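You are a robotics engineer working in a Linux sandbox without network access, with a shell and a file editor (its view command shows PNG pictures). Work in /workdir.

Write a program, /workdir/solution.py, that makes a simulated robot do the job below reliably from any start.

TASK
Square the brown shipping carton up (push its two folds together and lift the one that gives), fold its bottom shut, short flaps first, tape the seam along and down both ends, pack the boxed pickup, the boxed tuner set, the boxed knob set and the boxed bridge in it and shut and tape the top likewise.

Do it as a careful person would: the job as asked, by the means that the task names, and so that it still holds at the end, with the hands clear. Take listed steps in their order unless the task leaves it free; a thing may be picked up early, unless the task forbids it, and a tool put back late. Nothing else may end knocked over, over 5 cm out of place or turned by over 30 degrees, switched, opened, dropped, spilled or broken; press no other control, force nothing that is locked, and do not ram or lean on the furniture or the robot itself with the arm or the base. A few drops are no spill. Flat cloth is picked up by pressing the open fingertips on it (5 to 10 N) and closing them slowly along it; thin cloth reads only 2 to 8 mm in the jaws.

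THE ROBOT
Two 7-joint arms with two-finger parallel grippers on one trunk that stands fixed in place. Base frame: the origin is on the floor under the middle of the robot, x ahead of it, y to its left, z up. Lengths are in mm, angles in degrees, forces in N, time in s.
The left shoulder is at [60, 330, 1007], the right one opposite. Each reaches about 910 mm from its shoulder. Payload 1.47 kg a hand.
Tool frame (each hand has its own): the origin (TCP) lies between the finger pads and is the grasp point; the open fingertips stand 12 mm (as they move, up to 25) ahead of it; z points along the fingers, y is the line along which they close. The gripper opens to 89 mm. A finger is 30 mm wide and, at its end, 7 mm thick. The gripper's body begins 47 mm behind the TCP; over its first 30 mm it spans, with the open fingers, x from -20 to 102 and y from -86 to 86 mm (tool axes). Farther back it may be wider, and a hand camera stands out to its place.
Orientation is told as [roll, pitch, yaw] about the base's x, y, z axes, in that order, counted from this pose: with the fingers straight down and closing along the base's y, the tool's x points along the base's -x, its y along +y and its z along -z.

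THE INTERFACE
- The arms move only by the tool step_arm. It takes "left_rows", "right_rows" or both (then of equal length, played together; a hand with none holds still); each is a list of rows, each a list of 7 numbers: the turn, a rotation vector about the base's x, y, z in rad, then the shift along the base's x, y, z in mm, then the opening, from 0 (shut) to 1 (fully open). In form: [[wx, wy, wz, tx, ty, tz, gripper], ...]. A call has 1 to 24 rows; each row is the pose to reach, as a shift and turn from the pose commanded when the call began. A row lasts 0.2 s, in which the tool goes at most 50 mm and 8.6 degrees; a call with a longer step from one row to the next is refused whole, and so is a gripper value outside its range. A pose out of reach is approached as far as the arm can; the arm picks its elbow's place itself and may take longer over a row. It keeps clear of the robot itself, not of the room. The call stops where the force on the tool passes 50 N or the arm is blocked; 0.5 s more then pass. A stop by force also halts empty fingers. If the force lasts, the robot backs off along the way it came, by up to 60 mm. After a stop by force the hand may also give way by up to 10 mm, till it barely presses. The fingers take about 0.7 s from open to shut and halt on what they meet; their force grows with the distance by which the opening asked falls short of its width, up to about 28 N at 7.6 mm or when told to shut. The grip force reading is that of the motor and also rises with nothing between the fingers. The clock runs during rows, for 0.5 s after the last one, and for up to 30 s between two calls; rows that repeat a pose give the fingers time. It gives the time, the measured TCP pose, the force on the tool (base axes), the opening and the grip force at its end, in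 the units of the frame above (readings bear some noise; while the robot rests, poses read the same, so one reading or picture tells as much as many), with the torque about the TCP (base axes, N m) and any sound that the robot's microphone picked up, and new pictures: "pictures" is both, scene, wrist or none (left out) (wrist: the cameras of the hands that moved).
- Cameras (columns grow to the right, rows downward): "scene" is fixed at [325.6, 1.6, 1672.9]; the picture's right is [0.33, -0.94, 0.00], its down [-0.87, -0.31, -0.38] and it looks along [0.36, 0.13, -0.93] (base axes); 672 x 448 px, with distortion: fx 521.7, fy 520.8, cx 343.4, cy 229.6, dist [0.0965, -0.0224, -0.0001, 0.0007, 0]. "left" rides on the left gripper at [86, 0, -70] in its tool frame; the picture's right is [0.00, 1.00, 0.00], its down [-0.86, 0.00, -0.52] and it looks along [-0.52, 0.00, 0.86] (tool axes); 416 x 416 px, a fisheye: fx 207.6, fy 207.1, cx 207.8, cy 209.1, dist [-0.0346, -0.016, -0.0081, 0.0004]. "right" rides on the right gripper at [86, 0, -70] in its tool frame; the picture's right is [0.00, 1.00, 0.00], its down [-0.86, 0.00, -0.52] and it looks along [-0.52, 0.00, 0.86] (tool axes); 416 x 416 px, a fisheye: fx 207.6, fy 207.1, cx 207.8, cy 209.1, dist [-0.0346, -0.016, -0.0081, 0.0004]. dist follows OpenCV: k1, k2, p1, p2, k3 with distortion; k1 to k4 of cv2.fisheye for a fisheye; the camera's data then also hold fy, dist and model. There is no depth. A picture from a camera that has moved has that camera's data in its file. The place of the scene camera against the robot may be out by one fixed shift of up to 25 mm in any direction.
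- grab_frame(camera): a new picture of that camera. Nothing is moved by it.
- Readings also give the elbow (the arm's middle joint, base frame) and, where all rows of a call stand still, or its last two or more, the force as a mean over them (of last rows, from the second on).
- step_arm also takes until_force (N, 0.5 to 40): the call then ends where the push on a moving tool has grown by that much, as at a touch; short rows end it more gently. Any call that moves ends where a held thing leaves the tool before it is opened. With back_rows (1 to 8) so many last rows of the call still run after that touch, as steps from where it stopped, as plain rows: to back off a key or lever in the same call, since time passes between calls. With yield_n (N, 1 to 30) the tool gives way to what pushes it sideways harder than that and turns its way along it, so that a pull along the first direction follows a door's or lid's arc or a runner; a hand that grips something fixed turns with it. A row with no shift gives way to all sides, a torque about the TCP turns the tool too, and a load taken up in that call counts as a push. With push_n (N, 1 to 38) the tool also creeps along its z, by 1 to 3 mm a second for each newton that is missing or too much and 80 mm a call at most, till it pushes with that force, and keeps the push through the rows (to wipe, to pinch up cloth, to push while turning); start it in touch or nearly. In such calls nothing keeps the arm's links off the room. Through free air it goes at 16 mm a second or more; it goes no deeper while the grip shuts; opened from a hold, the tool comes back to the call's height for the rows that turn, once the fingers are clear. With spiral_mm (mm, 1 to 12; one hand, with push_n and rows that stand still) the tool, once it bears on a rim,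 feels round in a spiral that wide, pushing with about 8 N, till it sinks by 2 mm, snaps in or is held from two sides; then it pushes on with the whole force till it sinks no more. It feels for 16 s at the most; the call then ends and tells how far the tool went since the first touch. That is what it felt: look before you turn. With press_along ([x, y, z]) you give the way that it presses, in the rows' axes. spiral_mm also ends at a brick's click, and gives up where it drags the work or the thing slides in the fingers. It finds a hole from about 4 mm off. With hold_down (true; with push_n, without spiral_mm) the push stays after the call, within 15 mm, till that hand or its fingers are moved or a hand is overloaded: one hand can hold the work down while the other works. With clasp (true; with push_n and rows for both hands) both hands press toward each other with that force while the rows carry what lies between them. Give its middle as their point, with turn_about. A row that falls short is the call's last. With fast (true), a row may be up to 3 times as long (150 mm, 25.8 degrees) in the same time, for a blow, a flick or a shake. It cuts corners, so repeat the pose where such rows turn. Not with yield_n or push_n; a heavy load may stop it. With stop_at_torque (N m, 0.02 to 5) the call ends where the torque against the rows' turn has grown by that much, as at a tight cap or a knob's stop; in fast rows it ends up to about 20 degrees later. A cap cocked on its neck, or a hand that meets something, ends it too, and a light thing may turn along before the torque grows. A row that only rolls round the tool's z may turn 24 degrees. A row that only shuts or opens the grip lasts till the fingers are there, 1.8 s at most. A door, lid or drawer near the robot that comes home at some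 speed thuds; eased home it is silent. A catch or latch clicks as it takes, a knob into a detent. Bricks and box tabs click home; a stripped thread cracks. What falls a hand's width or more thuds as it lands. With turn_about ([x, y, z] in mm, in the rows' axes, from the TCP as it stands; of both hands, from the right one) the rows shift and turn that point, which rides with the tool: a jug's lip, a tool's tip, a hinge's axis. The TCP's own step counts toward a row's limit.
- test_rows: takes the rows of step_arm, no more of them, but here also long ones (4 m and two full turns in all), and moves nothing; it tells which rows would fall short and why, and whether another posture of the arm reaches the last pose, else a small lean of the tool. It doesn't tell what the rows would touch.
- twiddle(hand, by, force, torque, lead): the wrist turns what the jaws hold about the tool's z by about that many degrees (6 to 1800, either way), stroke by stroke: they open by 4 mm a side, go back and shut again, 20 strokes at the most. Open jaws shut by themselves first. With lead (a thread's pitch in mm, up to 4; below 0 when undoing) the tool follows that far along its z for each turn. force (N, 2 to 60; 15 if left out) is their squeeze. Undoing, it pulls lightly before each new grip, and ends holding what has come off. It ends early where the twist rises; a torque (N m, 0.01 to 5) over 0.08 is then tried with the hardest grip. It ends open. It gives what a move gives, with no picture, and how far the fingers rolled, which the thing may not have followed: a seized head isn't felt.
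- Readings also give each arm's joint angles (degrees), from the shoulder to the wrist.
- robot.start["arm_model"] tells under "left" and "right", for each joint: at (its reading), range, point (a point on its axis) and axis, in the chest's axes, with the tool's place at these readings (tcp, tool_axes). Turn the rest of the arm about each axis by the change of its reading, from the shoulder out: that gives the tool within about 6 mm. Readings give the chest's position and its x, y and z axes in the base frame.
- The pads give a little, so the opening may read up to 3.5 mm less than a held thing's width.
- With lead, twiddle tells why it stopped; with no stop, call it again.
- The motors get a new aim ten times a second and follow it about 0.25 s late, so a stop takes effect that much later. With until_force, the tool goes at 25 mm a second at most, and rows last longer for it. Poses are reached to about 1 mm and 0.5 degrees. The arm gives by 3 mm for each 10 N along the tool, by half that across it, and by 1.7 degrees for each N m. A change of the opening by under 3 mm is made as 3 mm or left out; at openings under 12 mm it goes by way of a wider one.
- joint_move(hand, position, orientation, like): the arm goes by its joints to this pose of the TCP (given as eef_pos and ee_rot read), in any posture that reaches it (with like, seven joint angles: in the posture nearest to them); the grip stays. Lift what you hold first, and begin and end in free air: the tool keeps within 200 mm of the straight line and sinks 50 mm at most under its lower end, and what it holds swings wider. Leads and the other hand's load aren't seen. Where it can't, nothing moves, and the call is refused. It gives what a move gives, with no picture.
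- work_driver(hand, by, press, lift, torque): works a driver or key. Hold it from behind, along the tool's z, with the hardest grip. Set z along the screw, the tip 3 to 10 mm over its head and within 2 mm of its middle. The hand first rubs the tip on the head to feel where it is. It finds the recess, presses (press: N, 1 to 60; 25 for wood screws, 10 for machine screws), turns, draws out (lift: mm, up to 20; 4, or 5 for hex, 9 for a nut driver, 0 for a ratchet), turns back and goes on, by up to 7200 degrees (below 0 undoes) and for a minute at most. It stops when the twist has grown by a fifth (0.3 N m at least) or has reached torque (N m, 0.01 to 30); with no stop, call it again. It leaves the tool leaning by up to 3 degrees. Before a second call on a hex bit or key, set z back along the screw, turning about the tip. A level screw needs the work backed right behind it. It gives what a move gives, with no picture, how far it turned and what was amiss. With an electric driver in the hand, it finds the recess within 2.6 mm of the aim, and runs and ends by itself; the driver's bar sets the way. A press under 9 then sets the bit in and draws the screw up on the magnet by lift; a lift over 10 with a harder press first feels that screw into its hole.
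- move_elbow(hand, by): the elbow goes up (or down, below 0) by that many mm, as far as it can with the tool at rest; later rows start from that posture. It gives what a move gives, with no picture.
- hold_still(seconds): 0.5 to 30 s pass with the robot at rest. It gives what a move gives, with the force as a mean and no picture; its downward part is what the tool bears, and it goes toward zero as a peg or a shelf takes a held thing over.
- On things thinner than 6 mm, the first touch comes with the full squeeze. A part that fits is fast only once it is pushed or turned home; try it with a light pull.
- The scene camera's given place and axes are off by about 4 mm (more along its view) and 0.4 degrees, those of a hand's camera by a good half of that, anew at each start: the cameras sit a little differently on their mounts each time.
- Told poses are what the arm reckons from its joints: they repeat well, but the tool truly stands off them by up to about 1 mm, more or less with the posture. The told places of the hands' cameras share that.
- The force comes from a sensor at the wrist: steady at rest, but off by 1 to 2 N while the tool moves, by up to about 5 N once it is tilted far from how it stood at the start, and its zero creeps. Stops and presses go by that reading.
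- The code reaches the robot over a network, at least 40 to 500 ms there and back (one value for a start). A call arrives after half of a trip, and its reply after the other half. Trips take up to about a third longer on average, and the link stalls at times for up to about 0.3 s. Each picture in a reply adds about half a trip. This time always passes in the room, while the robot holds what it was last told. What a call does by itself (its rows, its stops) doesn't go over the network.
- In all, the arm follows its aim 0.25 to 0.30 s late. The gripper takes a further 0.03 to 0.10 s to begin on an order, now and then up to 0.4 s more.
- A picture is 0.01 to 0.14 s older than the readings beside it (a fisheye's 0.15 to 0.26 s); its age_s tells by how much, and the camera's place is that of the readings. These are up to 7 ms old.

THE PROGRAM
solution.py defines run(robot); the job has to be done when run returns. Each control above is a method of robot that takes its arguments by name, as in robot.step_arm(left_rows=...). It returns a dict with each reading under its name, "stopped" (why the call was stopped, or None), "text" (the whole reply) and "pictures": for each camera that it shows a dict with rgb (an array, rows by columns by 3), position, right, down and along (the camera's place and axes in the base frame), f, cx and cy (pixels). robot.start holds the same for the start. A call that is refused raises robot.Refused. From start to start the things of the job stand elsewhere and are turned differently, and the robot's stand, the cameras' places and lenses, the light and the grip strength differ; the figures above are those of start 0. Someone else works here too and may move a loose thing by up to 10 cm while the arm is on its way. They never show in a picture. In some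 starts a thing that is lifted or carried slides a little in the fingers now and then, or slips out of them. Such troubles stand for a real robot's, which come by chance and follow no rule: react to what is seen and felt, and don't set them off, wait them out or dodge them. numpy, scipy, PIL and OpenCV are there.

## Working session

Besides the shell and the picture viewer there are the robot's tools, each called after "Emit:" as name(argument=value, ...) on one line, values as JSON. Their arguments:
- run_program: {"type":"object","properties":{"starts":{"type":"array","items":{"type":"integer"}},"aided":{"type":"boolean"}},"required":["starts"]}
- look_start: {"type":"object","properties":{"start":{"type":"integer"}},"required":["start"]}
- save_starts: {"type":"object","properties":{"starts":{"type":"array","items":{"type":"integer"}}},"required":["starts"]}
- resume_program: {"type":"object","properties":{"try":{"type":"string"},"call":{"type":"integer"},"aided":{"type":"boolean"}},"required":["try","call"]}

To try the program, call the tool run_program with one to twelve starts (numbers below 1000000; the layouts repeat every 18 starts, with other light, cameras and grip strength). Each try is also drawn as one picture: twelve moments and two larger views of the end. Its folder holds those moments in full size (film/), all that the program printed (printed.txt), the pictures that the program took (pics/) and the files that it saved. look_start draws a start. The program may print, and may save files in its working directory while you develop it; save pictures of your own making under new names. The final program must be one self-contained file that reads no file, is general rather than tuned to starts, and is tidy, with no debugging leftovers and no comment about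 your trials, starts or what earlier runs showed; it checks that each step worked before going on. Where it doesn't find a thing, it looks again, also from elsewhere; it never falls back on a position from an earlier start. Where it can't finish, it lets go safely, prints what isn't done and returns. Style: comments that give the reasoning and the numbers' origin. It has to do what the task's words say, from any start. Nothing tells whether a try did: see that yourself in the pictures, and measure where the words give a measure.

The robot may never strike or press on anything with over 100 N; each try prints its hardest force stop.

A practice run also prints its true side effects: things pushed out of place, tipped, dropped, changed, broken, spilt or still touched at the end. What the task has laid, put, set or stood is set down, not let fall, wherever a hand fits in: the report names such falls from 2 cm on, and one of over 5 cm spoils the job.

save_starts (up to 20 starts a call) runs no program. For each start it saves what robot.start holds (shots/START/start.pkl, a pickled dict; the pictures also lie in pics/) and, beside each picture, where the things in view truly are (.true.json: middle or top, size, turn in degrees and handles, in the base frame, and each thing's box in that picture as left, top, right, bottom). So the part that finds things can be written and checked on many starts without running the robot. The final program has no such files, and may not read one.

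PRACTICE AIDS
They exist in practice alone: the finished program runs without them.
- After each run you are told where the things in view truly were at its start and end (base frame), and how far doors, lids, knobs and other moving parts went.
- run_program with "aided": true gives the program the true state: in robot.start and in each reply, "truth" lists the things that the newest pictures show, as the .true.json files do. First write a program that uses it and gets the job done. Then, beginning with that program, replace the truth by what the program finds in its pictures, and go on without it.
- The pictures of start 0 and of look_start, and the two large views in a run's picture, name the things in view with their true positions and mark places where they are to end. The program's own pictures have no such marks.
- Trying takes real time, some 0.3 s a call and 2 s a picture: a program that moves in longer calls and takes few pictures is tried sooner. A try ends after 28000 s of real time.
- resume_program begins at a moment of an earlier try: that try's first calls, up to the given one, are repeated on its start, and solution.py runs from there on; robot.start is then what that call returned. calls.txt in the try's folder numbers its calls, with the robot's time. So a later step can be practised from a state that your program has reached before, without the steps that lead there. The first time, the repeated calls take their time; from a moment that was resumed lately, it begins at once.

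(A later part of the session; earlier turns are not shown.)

```bash
cd /workdir && md5sum solution.py tmp/final_v5.py && wc -l src/*.py && cat runs/088_start543/printed.txt && cat src/p4_run.py
```

```text
200e66865388705251734d1816216302  solution.py
200e66865388705251734d1816216302  tmp/final_v5.py
    17 src/e1.py
    18 src/e2.py
    15 src/e3.py
    20 src/e4.py
    24 src/e5.py
    15 src/e6.py
    10 src/e7.py
    19 src/e8.py
    29 src/f1.py
    26 src/f2.py
    21 src/f3.py
    39 src/f4.py
    39 src/f5.py
    20 src/f6.py
    14 src/f7.py
    16 src/g1.py
    21 src/g2.py
    21 src/g3.py
    10 src/g4.py
    22 src/g5.py
    17 src/g6.py
    15 src/g7.py
    34 src/g8.py
    20 src/h1.py
    31 src/i1.py
    19 src/i2.py
   426 src/p0_head.py
    99 src/p1_truth.py
   194 src/p1a_fit.py
   309 src/p1b_find.py
   244 src/p2_plan.py
   583 src/p3_steps.py
   445 src/p4_run.py
    89 src/p9_dev.py
    25 src/p9_drop.py
    15 src/p9_res.py
    19 src/x1.py
     6 src/x2.py
    44 src/x3.py
    13 src/x4.py
    29 src/x5.py
   136 src/xlib.py
  3228 total
Trying to pack the knob set: the knob set left the right hand.


# ------------------------------------------------------------------ the job

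# Places (x, y of the left hand, lean ahead) from which the two cameras together see the whole bench.
VIEWPOINTS = (520, 200, 0), (600, 150, 25), (560, 420, 25), (430, 300, 0)


def viewpoint(x, y, lean, offset=0):
    return lambda side: Pose(np.array([x, y * side, 1060.0]) + offset, turn(Y, -lean) @ leaning(side * Y), 1.0)


def end_view(carton, end, hand):
    """A pose from which a camera sees the tape on an end wall."""
    out = HANDS[hand] * carton.u
    if end > 0:
        return within_reach(hand, Pose(carton.at(125, 0, LID + 60) + 70 * out, leaning(out + carton.e), 1.0))
    return Pose(carton.at(-195, 0, LID + 65), turn(carton.u, -25) @ leaning(out + 0.1 * carton.e), 1.0)


class Job:
    """The steps in their order. Each is checked by sight, and tried again if it has not worked."""

    def __init__(self, robot):
        self.arms = Arms(robot)
        self.eyes = Eyes(robot, self.arms)
        self.gun = Gun(self.arms, self.eyes)
        self.bench, self.unseen = None, []
        self.misses = 0                                 # surveys in a row that left something unseen
        self.flat = self.site = self.carton = None      # where the carton lies, where it is to stand, where it stands
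        self.flaps, self.views = OPEN, []               # the last look at the standing carton
        self.levels = {1: FLOOR, -1: FLOOR}             # the top of the stack at each end
        self.grasp = self.seat = None                   # where the box in work was taken, and where it was left
        self.strips = 0                                 # strips laid on this seam without trouble
        self.retrying = False                           # whether the step in work has been tried before

    def steps(self):
        """(what, how, check) of each step."""
        def shutting(end):
            return [('fold the short %s flaps' % end, self.fold_short, partial(self.creased, ('far', 'near'), 36)),
                    ('fold the long %s flaps' % end, self.fold_long, partial(self.creased, ('left', 'right'), 28)),
                    ('tape the %s' % end, self.tape, self.taped),
                    ('put the gun back', self.restore_gun, self.gun_at_home)]

        return [('square the carton up', self.square, self.stands), *shutting('bottom'),
                ('turn the carton over', self.turn_over, self.upright),
                *(('pack the ' + name, partial(self.pack, name), partial(self.packed, name)) for name in BOXES),
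                *shutting('top')]

    def achieve(self, what, how, check):
        def attempt(action):
            try:
                return action()
            except Trouble as trouble:
                print('Trying to %s: %s.' % (what, trouble))
                self.let_go()
                self.survey()
                return False

        for tries in range(8):
            self.retrying = tries > 0
            attempt(how)
            if attempt(check):
                return
        raise Trouble('eight tries to %s failed' % what)

    def let_go(self):
        """Set down whatever is held, and take both hands up."""
        arms = self.arms
        for _ in range(3):
            try:
                if arms.clasping:
                    arms.clasping = False
                    lowest = min(hand_outline(pose)[:, 2].min() for pose in arms.aim.values())
                    arms.move(mm=5, until=5, **{h: shifted(pose, min(0, TABLE + 3 - lowest) * Z) for h, pose in arms.aim.items()})
                    apart = 25 * unit((arms.aim['left'].p - arms.aim['right'].p) * (1, 1, 0))
                    arms.move(mm=6, **{h: shifted(arms.aim[h], side * apart) for h, side in HANDS.items()})
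                if arms.holding['right'] == 'gun':
                    self.gun.put_back() if self.gun.seat else self.gun.release()
                for hand in HANDS:
                    if arms.holding[hand]:
                        return_box(arms, hand, self.grasp)
                # A hand draws back along its fingers, unless it bears on the carton and would drag that along.
                arms.move(mm=8, **{h: shifted(pose, 25 * (Z if arms.force(h)[2] > 6 else -pose.R[:, 2]))
                                   for h, pose in arms.aim.items() if pose.p[2] < 1000})
                self.rise()
                return
            except Trouble as trouble:
                print('Letting go: %s.' % trouble)

    # Looking

    def rise(self):
        height = (self.carton.c[2] if self.carton else ON_FLAPS) + LONG_RISE + LONG_FLAP + 40
        self.arms.move(**{h: over(h, pose, height) for h, pose in self.arms.aim.items() if pose.p[2] < height - 1})

    def travel(self, pose):
        """Both hands go up over the flaps, and on to `pose(side)`."""
        def go():
            self.rise()
            arms.move(**{h: arms.swing(h, pose(side)) for h, side in HANDS.items()})

        arms = self.arms
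        try:
            go()
            wound = [hand for hand in HANDS if arms.folded_over(hand)]
        except FellShort:       # a joint is at its limit
            wound = HANDS
        if wound:
            self.unwind(wound)
            go()
        for hand in HANDS:
            arms.reset_posture(hand)

    def unwind(self, hands):
        """Only a move by joints gets to a quite different posture. It swings wide, so it is made out at the side."""
        for hand in hands:
            pose, aside = self.arms.aim[hand], viewpoint(400, 450, 0, 90 * Z)(HANDS[hand])
            with contextlib.suppress(FellShort):
                self.arms.move(**{hand: [pose._replace(p=np.array([*aside.p[:2], z])) for z in (max(pose.p[2], TABLE + 130), aside.p[2])]})
            self.arms.joint_move(hand, aside)

    def wake(self):
        first = viewpoint(*VIEWPOINTS[0])
        for hand, side in HANDS.items():
            self.arms.joint_move(hand, first(side))
        self.arms.both(first)
        for hand in HANDS:
            self.eyes.calibrate(hand)
        self.survey()
        while 0 < self.misses < 4:
            self.survey()
        self.need(*self.unseen)
        self.gun.home = self.bench.gun

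    def survey(self):
        """Find all that lies on the bench, from one viewpoint after another as long as something is missing."""
        views = []
        standing = [self.carton.corners(HALF_LONG, HALF_WIDE, LONG_RISE + LONG_FLAP)] if self.carton else []
        self.unseen = ['gun', *(self.bench.boxes if self.bench else BOXES), *(() if self.carton else ['carton'])]
        # Glare stays where it is as long as the cameras do, so after a miss they look from other places.
        offset = turn(Z, 110 * self.misses) @ X * 45 * bool(self.misses)
        for point in VIEWPOINTS:
            self.travel(viewpoint(*point, offset))
            views += self.eyes.views(standing)
            self.bench = self.bench or find_bench(views)
            if self.bench:
                # Glare in one view spoils its blend with the others, so the newest two are also tried alone.
                # A doubtful match counts only once all the views are in.
                for some, least in ((views[-2:], 0.65), (views, 0.6 if point is VIEWPOINTS[-1] else 0.65)):
                    self.unseen = [name for name in self.unseen if not self.spot(name, some, self.bench.area, least)]
                self.unseen += self.bench.mistaken(self.unseen)
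            if not self.unseen:
                break
        self.misses = self.misses + 1 if self.unseen else 0

    def spot(self, name, views, area, least=0.65):
        """Look for a thing in an area, and note and tell where it is seen. `least` is the score asked of a box."""
        bench = self.bench
        if name == 'carton':
            seen = find_flat(views, area, self.flat)
            self.flat = seen or self.flat
        elif name == 'gun':
            seen = find_gun(views, area, bench.gun)
            bench.gun = seen or bench.gun
        else:
            # The dark floor beyond the table's edges would pass for the black box.
            area = np.maximum(area[0], np.add(bench.area[0], 25)), area[1]
            seen = find_box(views, area, name, bench.gun, bench.boxes[name], bool(self.grasp), least)
            bench.boxes[name] = seen or bench.boxes[name]
        return seen

    def need(self, *names):
        missing = [name for name in names if name in self.unseen]
        if missing:
            raise Unseen('not to be seen: ' + ', '.join(missing))

    def approach(self, name, last, radius, **stops):
        """Go down to a thing, looking at each stop, since someone may move it. Tells just where it is."""
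        for poses in zip(*stops.values()):
            self.arms.move(**dict(zip(stops, poses)))
            # From close up the hand's shade dulls the edges, but a match counts only at the thing's last place.
            seen = self.spot(name, [self.eyes.view(hand) for hand in stops], around(last, radius), 0.5)
            if not seen or seen.off(last) > 12:
                raise Trouble('the %s is no longer where it was' % name)
        return seen

    def look(self, *states):
        """Look at the standing carton from both sides, or else from above; its flaps may be in these states."""
        last = self.carton
        for pose in (lambda side: Pose(last.at(0, 100 * side, 215), leaning(side * last.u, 25), 1.0),
                     viewpoint(*VIEWPOINTS[0])):
            self.travel(pose)
            if self.see(self.eyes.views(), *states):
                return
        raise Unseen('the carton is not to be seen as it should stand')

    def see(self, views, *states):
        found = find_carton(views, self.carton, states)
        if found:
            (self.carton, self.flaps), self.views = found, views
        return bool(found)

    def bends(self, names):
        return [flap_angle(self.views, self.carton, self.flaps, name) for name in names]

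    # The carton

    def square(self):
        arms = self.arms
        if self.carton:     # only the check was cut short
            return
        for _ in range(5):
            self.need('carton')
            self.site = None
            mirror = 1 if self.flat.e[0] > 0 else -1
            flat = Place(*self.flat.c, wrap(self.flat.yaw, 180))
            site = self.bench.taping_place(ON_FLAPS)
            goal = self.bench.squaring_place(flat, mirror, site)
            stop = on_top if goal.off(flat) > 1 else beside_fold
            seen = self.approach('carton', self.flat, 300, **{h: [on_top(flat, side, 85)] for h, side in HANDS.items()})
            flat = Place(*seen.c, wrap(seen.yaw, 180))
            arms.both(lambda side: [stop(flat, side, 85), stop(flat, side, 22)])
            if stop is beside_fold:
                self.site = site
                square_up(arms, flat, mirror, site)
                return
            slide_flat(arms, flat, goal)
            self.survey()
        raise Trouble('it does not slide to where the fingers have room')

    def stands(self):
        if not self.site:
            return False
        self.carton = self.site
        try:
            self.look(OPEN)
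        except Unseen:
            self.carton = None
            raise
        return True

    def fold_short(self):
        if self.carton.c[2] < ON_FLAPS - 1:
            self.site = self.bench.taping_place(UPRIGHT, self.carton)
            self.shift(self.site)
        self.look(OPEN, HALF_FOLDED)
        # Over a stack, a flap can go past flat only until its edge comes down on the box.
        deepest = {end: min(125, 94 + math.degrees(math.asin(min(1, (CEILING - level) / SHORT_FLAP))))
                   for end, level in self.levels.items()}
        fold_short_flaps(self.arms, self.carton, deepest)

    def fold_long(self):
        self.strips = 0
        fold_long_flaps(self.arms, self.carton, self.bends(('left', 'right')) if self.retrying else (0, 0))

    def creased(self, names, least):
        self.look(OPEN, HALF_FOLDED, FOLDED)
        return min(self.bends(names)) > least

    def turn_over(self):
        self.look(SHUT)
        turn_over(self.arms, self.carton, self.site)
        self.carton = self.site.raised(UPRIGHT)

    def upright(self):
        if self.carton.c[2] > UPRIGHT + 1:
            return False
        self.look(OPEN)
        return True

    def shift(self, goal):
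        if goal is not self.carton:
            self.look(self.flaps)
            slide_carton(self.arms, self.carton, goal)
            self.carton = goal
            self.look(self.flaps)

    # The tape

    def ready_gun(self):
        """A gun that has fallen is first laid as the hand needs it."""
        for _ in range(3):
            self.need('gun')
            if self.bench.gun_is_ready(self.carton):
                return
            arms, way = self.arms, self.bench.way_to_gun(self.carton)
            if not way:
                break
            grasp, goal = way
            self.rise()
            self.park('left')
            arms.move(right=arms.swing('right', over('right', grasp, max(CARRY_HEIGHT, arms.aim['right'].p[2]))))
            arms.reset_posture('right')
            arms.move(mm=25, right=[shifted(grasp, -k * grasp.R[:, 2]) for k in (90, 50)])
            self.gun.relay(grasp, self.bench.gun, goal)
            self.survey()
        raise Trouble('the gun lies where the hand cannot take it')

    def fetch_gun(self):
        arms, place = self.arms, self.bench.gun
        above = Pose(place.at(30, 0, 150), leaning(place.e), 0.55)
        arms.move(right=[Pose(above.p + 100 * Z, leaning(place.e - place.u), 0.55), above])
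        arms.reset_posture('right')
        place = self.approach('gun', place, 240, right=[above, shifted(gun_grasp(place), 65 * Z)])
        arms.move(right=shifted(gun_grasp(place), 50 * Z))
        self.gun.take(place)

    def return_gun(self):
        self.gun.put_back()
        if not self.spot('gun', [self.eyes.view('right')], around(self.gun.home, 240)):
            raise Trouble('the gun is not where it was laid')

    def gun_at_home(self):
        gun, home = self.bench.gun, self.gun.home
        return 'gun' not in self.unseen and max(norm(gun.at(*corner) - home.at(*corner)) for corner in ((-100, 0), (100, 80))) < 30

    def restore_gun(self):
        if not self.gun_at_home():
            self.ready_gun()
            self.fetch_gun()
            self.return_gun()

    def tape(self):
        self.ready_gun()
        self.look(FOLDED, SHUT)
        if self.carton.off(self.site) > 20:     # folding alone moves it by under 10 mm
            self.shift(self.site)
        hold_shut(self.arms, self.carton)
        if not self.see(self.eyes.views(), SHUT):
            raise Trouble('the flaps are not shut under the hand')
        self.fetch_gun()
        self.gun.tape(self.carton)
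        self.strips += 1
        self.return_gun()

    def taped(self):
        self.look(FOLDED, SHUT)
        carton = self.carton
        if self.flaps is not SHUT or not tape_shows(self.views, carton.at(-100, 0, LID), carton.at(100, 0, LID), carton.u):
            return False
        hands = min((dict(zip((1, -1), order)) for order in itertools.permutations(HANDS)),
                    key=lambda hands: sum(strain(hand, end_view(carton, end, hand)) for end, hand in hands.items()))
        self.arms.move(**{hand: self.arms.swing(hand, end_view(carton, end, hand)) for end, hand in hands.items()})
        ends = [tape_shows([self.eyes.view(hand)], *(carton.at(end * HALF_LONG, 0, LID - down) for down in (6, 38)), carton.u)
                for end, hand in hands.items()]
        # In the walls' shade the tape can be too faint to see. Two strips laid by feel will do then.
        return all(ends) or self.strips > 1

    # The boxes

    def park(self, hand):
        """A hand makes room for the other, and keeps the carton in view."""
        side = HANDS[hand]
        pose = Pose(self.carton.at(-60, 230 * side, 230), leaning(side * self.carton.u, 20), 1.0)
        if norm(pose.p - self.arms.aim[hand].p) > 30:
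            self.arms.move(**{hand: self.arms.swing(hand, pose)})

    def fetch(self, name):
        """Grasp a box and lift it, after making room for the hand if need be. Tells which hand has it."""
        arms, bench = self.arms, self.bench
        for _ in range(10):
            self.need(name)
            box, way = bench.boxes[name], bench.way_to(name, self.carton)
            if not way:
                goal = bench.packing_place(name, self.carton)
                if not goal:
                    break
                self.shift(goal)
                continue
            hand, pose, pulled = way
            self.park(OTHER[hand])
            arms.move(**{hand: arms.swing(hand, over(hand, pose))})
            seen = self.approach(name, box, 130, **{hand: [over(hand, pose, TABLE + 150), shifted(pose, 33 * Z)]})
            if seen.size[1] != box.size[1]:     # from afar it seemed to lie on another face
                self.rise()
                continue
            pose = moved_with(pose, box, seen)
            arms.move(**{hand: shifted(pose, 28 * Z)})
            if not pulled:
                self.grasp = pose
                grasp_box(arms, hand, seen, pose)
                return hand
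            slide_box(arms, hand, pose, pulled)
            if not self.spot(name, [self.eyes.view(hand)], around(seen, 290)):
                self.survey()
        raise Trouble('no hand gets at it')

    def stow(self, hand, box):
        """Set a held box on its own stack or, if something is in the way there, wherever the flaps will shut over it."""
        arms, own = self.arms, BOXES[box.name][1]
        for end, lenient in ((own, False), (own, True), (-own, True)):
            level = self.levels[end]
            arms.move(**{hand: arms.swing(hand, over(hand, stack_pose(self.carton, box.size, end, level, 14)))})
            held = arms.pose(hand)
            load = held.p + np.array(list(itertools.product((-HAND_BACK, 45), (-28, 28), (8, 50)))) @ held.R.T
            if not self.see(self.eyes.views([load]), OPEN):
                raise Unseen('the carton is not to be seen')
            level = set_box(arms, hand, box, self.carton, end, level, CEILING - 4 - level - box.size[2] if lenient else 14)
            if level:
                return end, level
        raise Trouble('something in the carton is in its way')

    def pack(self, name):
        hand = self.fetch(name)
        try:
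            self.seat = (hand, *self.stow(hand, self.bench.boxes[name]))
        except Dropped as drop:
            self.survey()
            if name in self.unseen and self.carton.gap(drop.where[None], HALF_LONG, HALF_WIDE) < 30:
                self.seat = hand, BOXES[name][1], self.levels[BOXES[name][1]]
            raise

    def packed(self, name):
        """The box shows where it was set, or it was last over the carton and is nowhere on the bench."""
        if not self.seat:
            return False
        (hand, end, level), box, self.seat = self.seat, self.bench.boxes[name], None
        views = self.eyes.views()
        self.see(views, OPEN)
        pose = stack_pose(self.carton, box.size, end, level, 2)
        x, y, _ = pose.p + (box.size[0] / 2 - HAND_BACK) * pose.R[:, 0]
        guesses = (box.at_place(Place(x, y, level + box.size[2] / 2, bearing(pose.R[:, 0]) + half)) for half in (0, 180))
        if best_of((fit_box([views[hand == 'right']], guess, 15, 15) for guess in guesses), 0.62):
            self.levels[end] = level + box.size[2]
        else:
            self.survey()
            if name not in self.unseen:
                return False
        self.grasp = None
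        del self.bench.boxes[name]
        return True


def run(robot):
    job = Job(robot)
    to_do = job.steps()
    try:
        job.wake()
        while to_do:
            job.achieve(*to_do[0])
            del to_do[0]
    except Trouble as trouble:
        print('Stopped: %s. Not done: %s.' % (trouble, '; '.join(step[0] for step in to_do)))
    job.let_go()
```

```bash
cd /workdir && cat src/p1a_fit.py src/p1b_find.py
```

```text
# ------------------------------------------------------------------ pictures

class View:
    """A picture from a hand's fisheye camera.

    `hidden` holds groups of points; what lies behind any group reads NaN.
    """

    def __init__(self, picture, hidden=(), shift=0.0, cast=0.0):
        self.at = np.array(picture['position'], float) + shift
        self.R = np.column_stack([picture[axis] for axis in ('right', 'down', 'along')])
        self.focal = np.array([picture['f'], picture['fy']])
        self.middle = np.array([picture['cx'], picture['cy']])
        self.dist = [*picture['dist'][::-1], 1.0]
        # Brightness, warmth and greenness. As logarithms, light and shade change only the first.
        red, green, blue = np.log(np.asarray(picture['rgb'], np.float32) + 10).transpose(2, 0, 1)
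        self.colours = np.dstack([(red + green + blue) / 3, red - blue, green - (red + blue) / 2]) - np.float32(cast)
        self.layers = {}
        free = cv2.circle(np.zeros(red.shape, np.uint8), tuple(map(int, self.middle)), len(red) // 2, 1, -1)
        for points in hidden:
            cv2.fillConvexPoly(free, cv2.convexHull(self.pixels(points).astype(np.int32)), 0)
        self.hidden = cv2.erode(free, np.ones((5, 5), np.uint8)) == 0

    def pixels(self, points):
        local = (points - self.at) @ self.R
        off_axis = np.hypot(local[..., 0], local[..., 1]) + 1e-9
        angle = np.minimum(np.arctan2(off_axis, local[..., 2]), 1.45)     # the lens's formula turns back beyond
        return local[..., :2] * (angle * np.polyval(self.dist, angle ** 2) / off_axis)[..., None] * self.focal + self.middle

    def read(self, pixels, blur=0.7):
        if blur not in self.layers:
            self.layers[blur] = cv2.GaussianBlur(self.colours, (0, 0), blur)
            self.layers[blur][self.hidden] = np.nan
        table = np.ascontiguousarray(pixels, np.float32).reshape(len(pixels), -1, 2)
        colours = cv2.remap(self.layers[blur], table, None, cv2.INTER_LINEAR, borderValue=(np.nan,) * 3)
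        return colours.reshape(*pixels.shape[:-1], 3)

    def colour(self, points):
        return self.read(self.pixels(points))

    def contrast(self, strokes, step):
        """How clear an edge lies under each stroke (three points in a line), from 0 to 1.

        The picture is blurred to about `step` mm. Differences are averaged along a
        stroke with their sign, so that an edge counts and clutter cancels.
        """
        size = step * self.focal[0] / norm(strokes.reshape(-1, 3).mean(axis=0) - self.at)
        blur = 3.0 if size > 5 else 1.5 if size > 2.2 else 0.7
        pixels = self.pixels(strokes)
        along = pixels[..., 2:, :] - pixels[..., :1, :]
        across = along[..., ::-1] * (1, -1) * (blur + 0.6) / (np.linalg.norm(along, axis=-1, keepdims=True) + 1e-6)
        change = (self.read(pixels + across, blur) - self.read(pixels - across, blur)).mean(axis=-2)
        strength = np.linalg.norm(change * (1, 1.5, 2.5), axis=-1)
        return strength / (strength + 0.3)

    def sees(self, strokes, panels=()):
        """Which strokes are in the picture and not behind a panel (a corner and two sides)."""
        shape, strokes = strokes.shape[:-2], strokes.reshape(-1, 3, 3)
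        points = strokes[:, 1]
        seen = np.isfinite(self.colour(strokes)).all(axis=(1, 2))
        for corner, a, b in panels:
            start, way = (np.linalg.solve(np.column_stack([a, b, unit(np.cross(a, b))]), v.T)
                          for v in ((points - corner), (self.at - points)))
            share = -start[2] / (way[2] + 1e-9)
            hit = start[:2] + share * way[:2]
            seen &= ~((np.abs(start[2]) > 2.5) & (share > 0) & (share < 1) & (np.abs(hit - 0.5) < 0.49).all(axis=0))
        return seen.reshape(shape)


def hand_parts(pose):
    """Points on the parts of a hand that its own camera sees."""
    w = pose.grip * JAWS / 2
    blocks = [((-30, -56, -100), (30, 56, -48))]
    for side in (1, -1):
        blocks += [((-15, side * w, -20), (15, side * (w + 11), tip_length(pose.grip))),
                   ((-10, side * w, -60), (10, side * (38 + w), -22))]
    return [pose.p + np.array(list(itertools.product(*np.linspace(*block, 5).T))) @ pose.R.T for block in blocks]


def line(a, b, length=18):
    """Strokes along a straight edge."""
    count = max(1, round(norm(np.subtract(b, a)) / length))
    return np.linspace(a, b, 6 * count + 1)[1::2].reshape(count, 3, 3)


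def circle(middle, radius, count=16):
    """Strokes round a circle in the x-y plane."""
    angles = np.linspace(0, 2 * math.pi, 3 * count, endpoint=False)
    return (middle + radius * np.column_stack([np.cos(angles), np.sin(angles), 0 * angles])).reshape(count, 3, 3)


def borders(panels, length=18):
    return np.vstack([line(*ends, length) for corner, a, b in panels
                      for ends in ((corner, corner + a), (corner, corner + b),
                                   (corner + a, corner + a + b), (corner + b, corner + a + b))])


def faces(size):
    """The panels of a block round the origin."""
    sides = np.diag(np.array(size, float))
    return [(-sides.sum(axis=0) / 2 + far * sides[k], sides[k - 1], sides[k - 2]) for k in range(3) for far in (0, 1)]


def placed(panels, origin, R):
    return [(origin + R @ corner, R @ a, R @ b) for corner, a, b in panels]


def carried(strokes, frame, changes):
    """Strokes given in a frame (origin, axes), for each of several shifts and turns in its own axes."""
    turns = frame[1] @ Rotation.from_rotvec(np.radians(changes[:, 3:6])).as_matrix()
    moved = (strokes.reshape(-1, 3) @ turns.transpose(0, 2, 1)).reshape(-1, *strokes.shape)
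    return moved + (frame[0] + changes[:, :3] @ frame[1].T)[:, None, None]


def fit(views, strokes, frame, reach, panels=(), step=4.0):
    """The frame near `frame` in which the model's strokes lie best on edges, and how well (0 to 1).

    `reach` bounds the three shifts and the three turns. All of it is searched in
    steps of `step` mm; then the steps are halved round the best few, down to 0.3 mm.
    """
    origin, R = frame[:2]
    seen = [(view, strokes[view.sees(origin + strokes @ R.T, placed(panels, origin, R))]) for view in views]
    seen = [(view, own) for view, own in seen if len(own)]
    count = sum(len(own) for _, own in seen)
    if count < 6:
        return Pose(origin, R), 0.0
    arm = np.sqrt((strokes ** 2).sum(axis=2).mean())
    steps = step * np.repeat([1, math.degrees(1 / arm)], 3) * (np.array(reach) > 0)
    changes = np.array(list(itertools.product(*(s * np.arange(-round(r / s), round(r / s) + 1) if r else [0]
                                                for r, s in zip(reach, steps)))), float)
    neighbours = np.array(list(itertools.product(*((-1, 0, 1) if r else (0,) for r in reach))))
    while True:
        # A stroke that moves out of sight counts as much as one on no edge at all.
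        scores = np.concatenate([sum(np.nan_to_num(view.contrast(carried(own, frame, part), step), nan=0.15).sum(axis=1)
                                     for view, own in seen) / count
                                 for part in np.array_split(changes, len(changes) // 1000 + 1)])
        best = changes[np.argsort(-scores)[:16 if step > 2 else 4]]
        if step < 0.45:
            turned = Rotation.from_rotvec(np.radians(best[0, 3:])).as_matrix()
            return Pose(origin + R @ best[0, :3], R @ turned), float(scores.max())
        step, steps = step / 2, steps / 2
        changes = np.unique((best[:, None] + neighbours * steps).reshape(-1, 6).round(6), axis=0)


def fit_place(views, strokes, place, far, turned, panels=(), step=4.0):
    """As `fit`, for a thing that stands on the table."""
    pose, score = fit(views, strokes, (place.c, place.R), (far, far, 0, 0, 0, turned), panels, step)
    return Place(*pose.p, place.yaw + wrap(bearing(pose.R[:, 0]) - place.yaw)), score


def ramp(values, low, high):
    return np.clip((values - low) / (high - low), 0, 1)


class Plan:
    """What views show of an area (its corners) on the level z, as if seen from straight above."""
    CELL = 3.0

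    def __init__(self, views, area, z):
        self.points = self.grid(*area) + z * Z
        colours = np.array([view.colour(self.points) for view in views])
        # Where views overlap, the one that sees the plane most finely counts most.
        weights = np.array([((view.at[2] - z) / np.linalg.norm(self.points - view.at, axis=2) ** 3) ** 2
                            for view in views])[..., None] * np.isfinite(colours)
        self.colours = np.nansum(colours * weights, axis=0) / np.where(weights.any(axis=0), weights.sum(axis=0), np.nan)
        self.bright, self.warm, self.green = np.moveaxis(self.colours, -1, 0)

    def grid(self, low, high):
        xs, ys = (np.arange(a, b + 1, self.CELL) for a, b in zip(low, high))
        return np.stack(np.broadcast_arrays(xs[:, None], ys, 0), axis=2)

    def match(self, terms, radius, yaws, count=1):
        """The best few (place, score) for a shape.

        `terms(e, u)` lists (layer, region, weight): the layer's mean over that region
        of the shape counts so much. What no view shows counts as 0.
        """
        scores, half = [], self.CELL * math.ceil(radius / self.CELL)
        for yaw in yaws:
            e, u, _ = np.moveaxis(self.grid((-half, -half), (half, half)) @ turn(Z, yaw), -1, 0)
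            scores.append(sum(cv2.filter2D(np.float32(np.nan_to_num(layer)), -1, np.float32(weight * region / region.sum()),
                                           borderType=cv2.BORDER_CONSTANT) for layer, region, weight in terms(e, u)))
        best, turned = np.max(scores, axis=0), np.argmax(scores, axis=0)
        peaks = sorted(zip(*np.nonzero(best == ndimage.maximum_filter(best, 7))), key=lambda cell: -best[cell])
        return [(Place(*self.points[cell], yaws[turned[cell]]), float(best[cell])) for cell in peaks[:count]]

    def match_block(self, layer, long, wide, yaws, count=1):
        """As `match`, for a rectangle at whose outline a layer steps from 1 down to 0."""
        def terms(e, u):
            out = np.maximum(np.abs(e) - long / 2, np.abs(u) - wide / 2)
            return [(layer - 0.5, np.abs(out + 8 * s) < 8, s) for s in (1, -1)]
        return self.match(terms, math.hypot(long, wide) / 2 + 24, yaws, count)


# ------------------------------------------------------------------ finding things

REACHED = (180, -560), (1000, 480)      # corners of the area that the arms reach, with a margin
MAT_DEEP, MAT_WIDE = 225.0, 325.0       # half sizes
FLAPS = {'far': X, 'near': -X, 'left': Y, 'right': -Y}      # the way out through each flap's wall
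# How far the upper flaps stand bent in: at first, with the short ones creased, with all creased, and taped.
OPEN, HALF_FOLDED, FOLDED, SHUT = (dict(zip(FLAPS, (short, short, long, long)))
                                   for short, long in ((0, 0), (60, 0), (88, 48), (90, 90)))
TAPE_HALF = 24.0


def around(place, radius):
    return place.c[:2] - radius, place.c[:2] + radius


def best_of(fits, least):
    """The thing of the best (thing, score), or None if that score is under `least`."""
    thing, score = max(fits, key=lambda found: found[1], default=(None, 0))
    return thing if score > least else None


def mat_colour(view):
    """The grey mat shows a camera's colour cast: it is the coolest of the large areas before the robot."""
    colours = Plan([view], ((380, -250), (780, 200)), TABLE).colours.reshape(-1, 3)
    colours = colours[np.isfinite(colours[:, 0])]
    return np.median(colours[np.abs(colours[:, 1] - np.percentile(colours[:, 1], 20)) < 0.1], axis=0)


def find_mat(views):
    plan = Plan(views, REACHED, TABLE)
    return best_of(plan.match_block(ramp(-plan.warm, -0.28, -0.12), 2 * MAT_DEEP, 2 * MAT_WIDE, [0]), 0.15)


def find_leaflet(views, mat):
    """The middle of the line where the white leaflet stands behind the mat."""
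    plans = [Plan([view], (mat.at(100, -400)[:2], mat.at(MAT_DEEP + 120, 450)[:2]), TABLE) for view in views]
    # Glare is white too, but not from every side.
    white = np.fmin.reduce([ramp(plan.bright - plan.warm, 0.15, 0.55) for plan in plans]) - 0.5
    return best_of(plans[0].match(lambda e, u: [(white, (np.abs(u) < 200) & (np.abs(e - 12 * s) < 12), s) for s in (1, -1)],
                                  205, range(-20, 21, 2)), 0.45)


def flat_strokes():
    """The upper layer of the flat carton, its short panel towards +u: outline and slots.

    The long panel lies level, 12 mm up; the short one slopes down from it to 7.
    """
    def at(e, u):
        return e, u, float(np.interp(u, [30, FLAT_WIDE], [12, 7]))

    edges = [(at(-50, u), at(50, u)) for u in (-FLAT_WIDE, FLAT_WIDE)]
    for s in (1, -1):
        for reach, near, far in ((FLAT_DEEP, -176, 27), (FLAT_DEEP - 2, 32, 176)):
            corners = [at(s * 51, near), at(s * reach, near), at(s * reach, far), at(s * 51, far)]
            edges += zip(corners, corners[1:])
    return np.vstack([line(*edge) for edge in edges])


def find_flat(views, area, last=None):
    """The flat carton, with u towards its short upper panel."""
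    plan = Plan(views, area, TABLE + 10)
    blocks = plan.match_block(ramp(plan.warm, 0.12, 0.28), 2 * FLAT_DEEP, 2 * FLAT_WIDE, range(-90, 90, 4), 2)
    guesses = [Place(*rough.c[:2], TABLE, wrap(rough.yaw + half)) for rough, _ in blocks for half in (0, 180)]
    return best_of((fit_place(views, flat_strokes(), guess, 12, 4) for guess in guesses + [last] if guess), 0.36)


def flap_panel(name, angle, up=1):
    """A flap of the standing carton, bent in by `angle`; `up` is -1 for those underneath."""
    out = FLAPS[name]
    hinge, rise, long, half = ((SHORT_HINGE, SHORT_RISE, SHORT_FLAP, 72) if out[0]
                               else (LONG_HINGE, LONG_RISE, LONG_FLAP, 102))
    along = half * np.cross(Z, out)
    return hinge * out + up * rise * Z - along, 2 * along, long * (up * cos(angle) * Z - sin(angle) * out)


def carton_panels(carton, angles):
    """Walls and flaps of the standing carton, with the upper flaps at these angles."""
    walls = faces(2 * np.array([HALF_LONG, HALF_WIDE, HALF_HIGH + 1]))[:4]
    under = [flap_panel(name, 0, -1) for name in FLAPS if carton.c[2] > UPRIGHT + 1]
    return walls + under + [flap_panel(name, angle) for name, angle in angles.items()]


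def find_carton(views, last, states):
    """(place, state) of the standing carton, its flaps being about as in one of these states.

    Shifted along a wall, half of the edges still match. So it is not only sought
    near its last place but also, more coarsely, as far as someone may have moved it.
    """
    fits = []
    for state in states:
        panels = carton_panels(last, state)
        rough, _ = fit_place(views, borders(panels, 45), last, 110, 16, panels, step=9)
        for guess in (last, rough) if rough.off(last) > 10 else (last,):
            place, score = fit_place(views, borders(panels), guess, 16, 6, panels)
            fits.append(((place, state), score))
    return best_of(fits, 0.28)


def flap_angle(views, carton, angles, name):
    """How far a flap is bent in: where every view shows its free edges, and board within them."""
    others = placed(carton_panels(carton, {k: a for k, a in angles.items() if k != name}), carton.c, carton.R)
    tried = np.arange(-16, 100, 2)
    panels = placed([flap_panel(name, angle) for angle in tried], carton.c, carton.R)
    edges = np.array([np.vstack([line(c + up, c + up + along, 12), line(c + 0.3 * up, c + up, 10),
                                 line(c + along + 0.3 * up, c + along + up, 10)]) for c, along, up in panels])
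    face = np.array([np.vstack([line(c + k * up, c + k * up + along, 12) for k in (0.6, 0.85)]) for c, along, up in panels])
    scores = 1.0
    for view in views:
        bright, warm, _ = np.moveaxis(view.colour(face[:, :, 1]), -1, 0)
        scores *= np.where(view.sees(edges, others), view.contrast(edges, 1.5), 0.3).mean(axis=1)
        scores *= np.where(view.sees(face, others), ramp(warm, 0.1, 0.25) * ramp(bright, -1.5, -1.2), 1).mean(axis=1)
    # Edges behind the carton can line up by chance, so a surprise has to be clearly better.
    return int(tried[np.argmax(np.nan_to_num(scores) ** (1 / len(views)) + 0.06 * (np.abs(tried - angles[name]) < 15))])


def tape_shows(views, start, end, across):
    """Whether both edges of a strip of tape run all the way from `start` to `end`, within 10 mm."""
    edges = np.array([[line(start, end, 16) + (off + s * TAPE_HALF) * across for s in (1, -1)] for off in range(-10, 11)])
    # Glare or a finger may spoil one view or one edge, but hardly all at the same place.
    contrasts = np.nan_to_num([view.contrast(edges, 1.5) for view in views])
    return contrasts[:, contrasts.mean(axis=(0, 2, 3)).argmax()].max(axis=(0, 1)).min() > 0.25


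def gun_strokes():
    """The lying gun (u is the roll's side): rim of the roll, ring round its red hub, roller and handle."""
    return np.vstack([roll_strokes(16) + HUB * (1, -1, -1), circle(ROLLER * (1, -1, 0) + 27 * Z, ROLLER_RADIUS, 6),
                      *(line((HANDLE_END + 6, u, 8), (18, u, 8), 10) for u in (-HANDLE_HALF, HANDLE_HALF))])


def roll_strokes(count):
    return np.vstack([circle(np.zeros(3), radius, count) for radius in (36, 38, ROLL_RADIUS - 0.5)])


def find_gun(views, area, last=None):
    plan = Plan(views, area, TABLE + 48)
    red = ramp(-plan.green, 0.08, 0.2)

    def terms(e, u):
        hub = np.hypot(e - ROLL[0], u + ROLL[1])
        handle = np.maximum(np.abs(e + 47) - 65, np.abs(u) - HANDLE_HALF)
        return [(red, (hub < 35) | (handle < 0), 1), (red, (np.abs(hub - 46) < 7) | (np.abs(handle - 12) < 6), -1)]

    guesses = [rough.raised(TABLE + GUN_HALF) for rough, _ in plan.match(terms, 150, range(-180, 180, 5))]
    return best_of((fit_place(views, gun_strokes(), guess, 9, 6, step=3) for guess in guesses + [last] if guess), 0.58)


def logo_disc(size):
    """Middle and radius of the logo on a box's printed face; a white stripe covers that face's last quarter."""
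    long, wide, high = size
    return np.array([-0.335 * long, -wide / 8, high / 2]), min(0.134 * long, 0.31 * wide)


def box_strokes(size, printed):
    """A box's edges and, on a printed top, those of the stripe and the logo."""
    long, wide, high = size
    strokes = [borders(faces(size)[:4], 12)]
    if printed:
        strokes += [line((-long / 2, wide / 4, high / 2), (long / 2, wide / 4, high / 2), 12), circle(*logo_disc(size), 10)]
    return np.vstack(strokes)


def inks(colours):
    """How far colours (against the mat's) are those of the blue, the red and the green box, from 0 to 1."""
    _, warm, green = np.moveaxis(colours, -1, 0)
    return {'pickup': ramp(-warm, 0.2, 0.4), 'tuner set': ramp(-green, 0.08, 0.2),
            'knob set': ramp(green - 0.3 * np.abs(warm), 0.06, 0.16)}


def ink(colours, name):
    """1 where colours are those of this box, -1 where they are another's."""
    bright, warm, _ = np.moveaxis(colours, -1, 0)
    black = ramp(-bright, 0, 0.3) * ramp(-warm, -0.3, -0.1)        # shadows are dark too, but warm
    shown = inks(colours)
    own, others = shown.pop(name, black), np.max([*shown.values()], axis=0)
    return own * (1 - others) - others


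def dyed(views, box):
    """How clearly a box's ink shows on any of its faces, since glare may wash one out. The black box shows none."""
    shares = np.linspace(0.25, 0.75, 5)
    points = np.array([[corner + i * a + j * b for i in shares for j in shares]
                       for corner, a, b in placed(faces(box.size), box.c, box.R)])
    shown = {name: np.nan_to_num(part).mean(axis=-1).max()
             for name, part in inks(np.array([view.colour(points) for view in views])).items()}
    return ramp(shown[box.name], 0, 0.5) if box.name in shown else 1 - ramp(max(shown.values()), 0.5, 1)


def marked(views, box):
    """How clearly the stripe and the logo stand out from a box's top. A plain top tells half as much."""
    long, wide, high = box.size
    along, (middle, radius) = np.linspace(-1, 1, 8), logo_disc(box.size)
    parts = ([box.at((0.125 + 0.275 * e) * long, u * wide, high / 2) for e in along for u in (-0.3, -0.15, 0, 0.15)],
             [box.at(0.42 * e * long, u * wide, high / 2) for e in along for u in (0.33, 0.42)],
             box.c + circle(middle, 0.7 * radius, 4).reshape(-1, 3) @ box.R.T)
    ground, stripe, logo = (np.ma.masked_invalid([view.colour(np.array(part)) for view in views]).mean(axis=1) for part in parts)
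    clearness = (np.minimum(stripe, logo) - ground)[:, 0] / 0.4 if box.printed else ink(ground, box.name) / 2
    return np.clip(clearness.filled(0).max(), 0, 1)


def fit_box(views, rough, far, turned):
    """(box, score) near a rough guess. Edges alone would not tell one box from another, or from a shadow."""
    place, score = fit_place(views, box_strokes(rough.size, rough.printed), rough, far, turned, faces(rough.size), 2.5)
    box = rough.at_place(place)
    return box, 0.7 * score + 0.2 * dyed(views, box) + 0.1 * marked(views, box)


def box_guesses(views, area, name, size, tumbled):
    """Where a box may lie with a face of this size up: by its print, and by its outline, which is all that glare leaves."""
    long, wide, high = size
    middle, radius = logo_disc(size)
    plan = Plan(views, area, TABLE + high)
    own = ink(plan.colours, name)
    light = np.tanh((plan.bright - ndimage.gaussian_filter(np.nan_to_num(plan.bright), 5)) / 0.25)
    change = np.linalg.norm(np.concatenate(np.gradient(plan.colours * (2, 3, 5), axis=(0, 1)), axis=2), axis=2)
    edges = change / (change + 0.3) - 0.3

    def by_print(e, u):
        top = (np.abs(e) < long / 2) & (np.abs(u) < wide / 2)
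        logo = np.hypot(e - middle[0], u - middle[1]) < radius
        return [(light, top & (u > wide / 4), 0.3), (light, logo, 0.3), (own - 0.6 * light, top & (u < wide / 4) & ~logo, 1)]

    def by_outline(e, u):
        out = np.maximum(np.abs(e) - long / 2, np.abs(u) - wide / 2)
        return [(edges, np.abs(out) < 2.5, 1), (edges, np.abs(out - 14) < 6, -1)]

    outlines = plan.match(by_outline, 78, range(0, 180, 12), 4)
    guesses = [(place, 0, True) for place, _ in plan.match(by_print, 57, range(-180, 180, 12), 5) + outlines]
    guesses += [(place, 180, True) for place, _ in outlines]
    if tumbled:     # a plain face may be up
        guesses += [(place, 0, False) for place, _ in plan.match_block(own, long, wide, range(0, 180, 12), 3) + outlines]
    return [Box(name, size, printed, Place(*place.c[:2], TABLE + high / 2, wrap(place.yaw + turned)))
            for place, turned, printed in guesses]


def find_box(views, area, name, gun, last, tumbled, least):
    """A box that lies as it came or, if it may have tumbled, on any long face. One wide and one narrow face are printed."""
    long, wide, high = BOXES[name][0]
    guesses = [guess for size in ((long, wide, high), (long, high, wide))[:1 + tumbled]
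               for guess in box_guesses(views, area, name, size, tumbled)]
    # The gun's red handle and round hub look much like a box's print.
    taken = [*gun_outline(gun), gun.at(ROLL[0], -ROLL[1])] if gun else []
    guesses = [guess for guess in guesses if all(norm(guess.c - point) > 33 for point in taken)]
    return best_of((fit_box(views, guess, 10, 12) for guess in guesses + [last] if guess), least)


def hand_strokes():
    """The open fingers' outline and the double rim of the gripper's body, in the tool frame."""
    edges = []
    for s in (1, -1):
        edges += [line((-12.9, s * 44.4, -20), (-12.9, s * 44.4, 6), 7), line((-10, s * 44.4, 10.1), (10, s * 44.4, 10.1), 7),
                  line((14, s * 46, 12.3), (14, s * 50, 12.3)), line((14, s * 53.2, 7), (14, s * 54.5, -12), 7)]
        edges += [line((33, 0, z), (33, s * 30, z - 0.7), 15) for z in (-50.1, -51.5)]
    return np.vstack(edges)


class Eyes:
    """The two hand cameras. They come much closer to the work than the scene camera does."""

    def __init__(self, robot, arms):
        self.robot, self.arms = robot, arms
        self.mount = dict.fromkeys(HANDS, np.zeros(3))      # a camera's true place against its told one, in the tool frame
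        self.cast = dict.fromkeys(HANDS, 0.0)

    def picture(self, hand):
        reply = self.robot.grab_frame(camera=hand)
        self.arms.now = {**self.arms.now, **reply}
        return reply['pictures'][hand]

    def view(self, hand, hide=(), picture=None):
        picture = picture or self.picture(hand)
        own = self.arms.pose(hand)
        hidden = [*hand_parts(own), hand_outline(self.arms.pose(OTHER[hand])), *hide]
        return View(picture, hidden, own.R @ self.mount[hand], self.cast[hand])

    def views(self, hide=()):
        return [self.view(hand, hide) for hand in HANDS]

    def calibrate(self, hand):
        """Each camera sits a few mm off its told place; where its own open fingers appear shows by how much."""
        picture = self.picture(hand)
        pose = self.arms.pose(hand)
        seen, score = fit([View(picture)], hand_strokes(), pose, (9, 9, 9, 0, 0, 0), step=1.5)
        if score < 0.5:
            raise Trouble('the %s camera does not show its fingers' % hand)
        self.mount[hand], self.cast[hand] = (pose.p - seen.p) @ pose.R, 0.0
        self.cast[hand] = mat_colour(self.view(hand, picture=picture))

    def gun_seat(self, last):
        """The gun's pose in the right tool frame, from its roll just under the camera, or None.

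        It may have swung about the pads, and slid along its handle or out towards the fingertips.
        The picture hardly tells that last slide from a swing, so it has to match clearly better.
        """
        picture = self.picture('right')
        hand = self.arms.pose('right')
        views = [View(picture, hand_parts(hand), hand.R @ self.mount['right'])]
        origin, R = hand.p + hand.R @ last.p, hand.R @ last.R

        def slid(along, out):
            pose, score = fit(views, roll_strokes(24) + HUB, (origin + R @ (along, 0, out), R), (9, 2, 0, 0, 14, 0), step=2)
            return pose, score - 0.04 * (out > 0)

        rough = best_of([slid(along, 0) for along in (0, -15, 15, 30, 45, 60)] + [slid(0, out) for out in (7, 14, 21, 28)], 0.42)
        if not rough:
            return None
        hub, _ = fit(views, roll_strokes(24), (rough.p + rough.R @ HUB, rough.R), (1, 1, 1, 0, 1, 0), step=1)
        return Pose((hub.p - hub.R @ HUB - hand.p) @ hand.R, hand.R.T @ hub.R)
```

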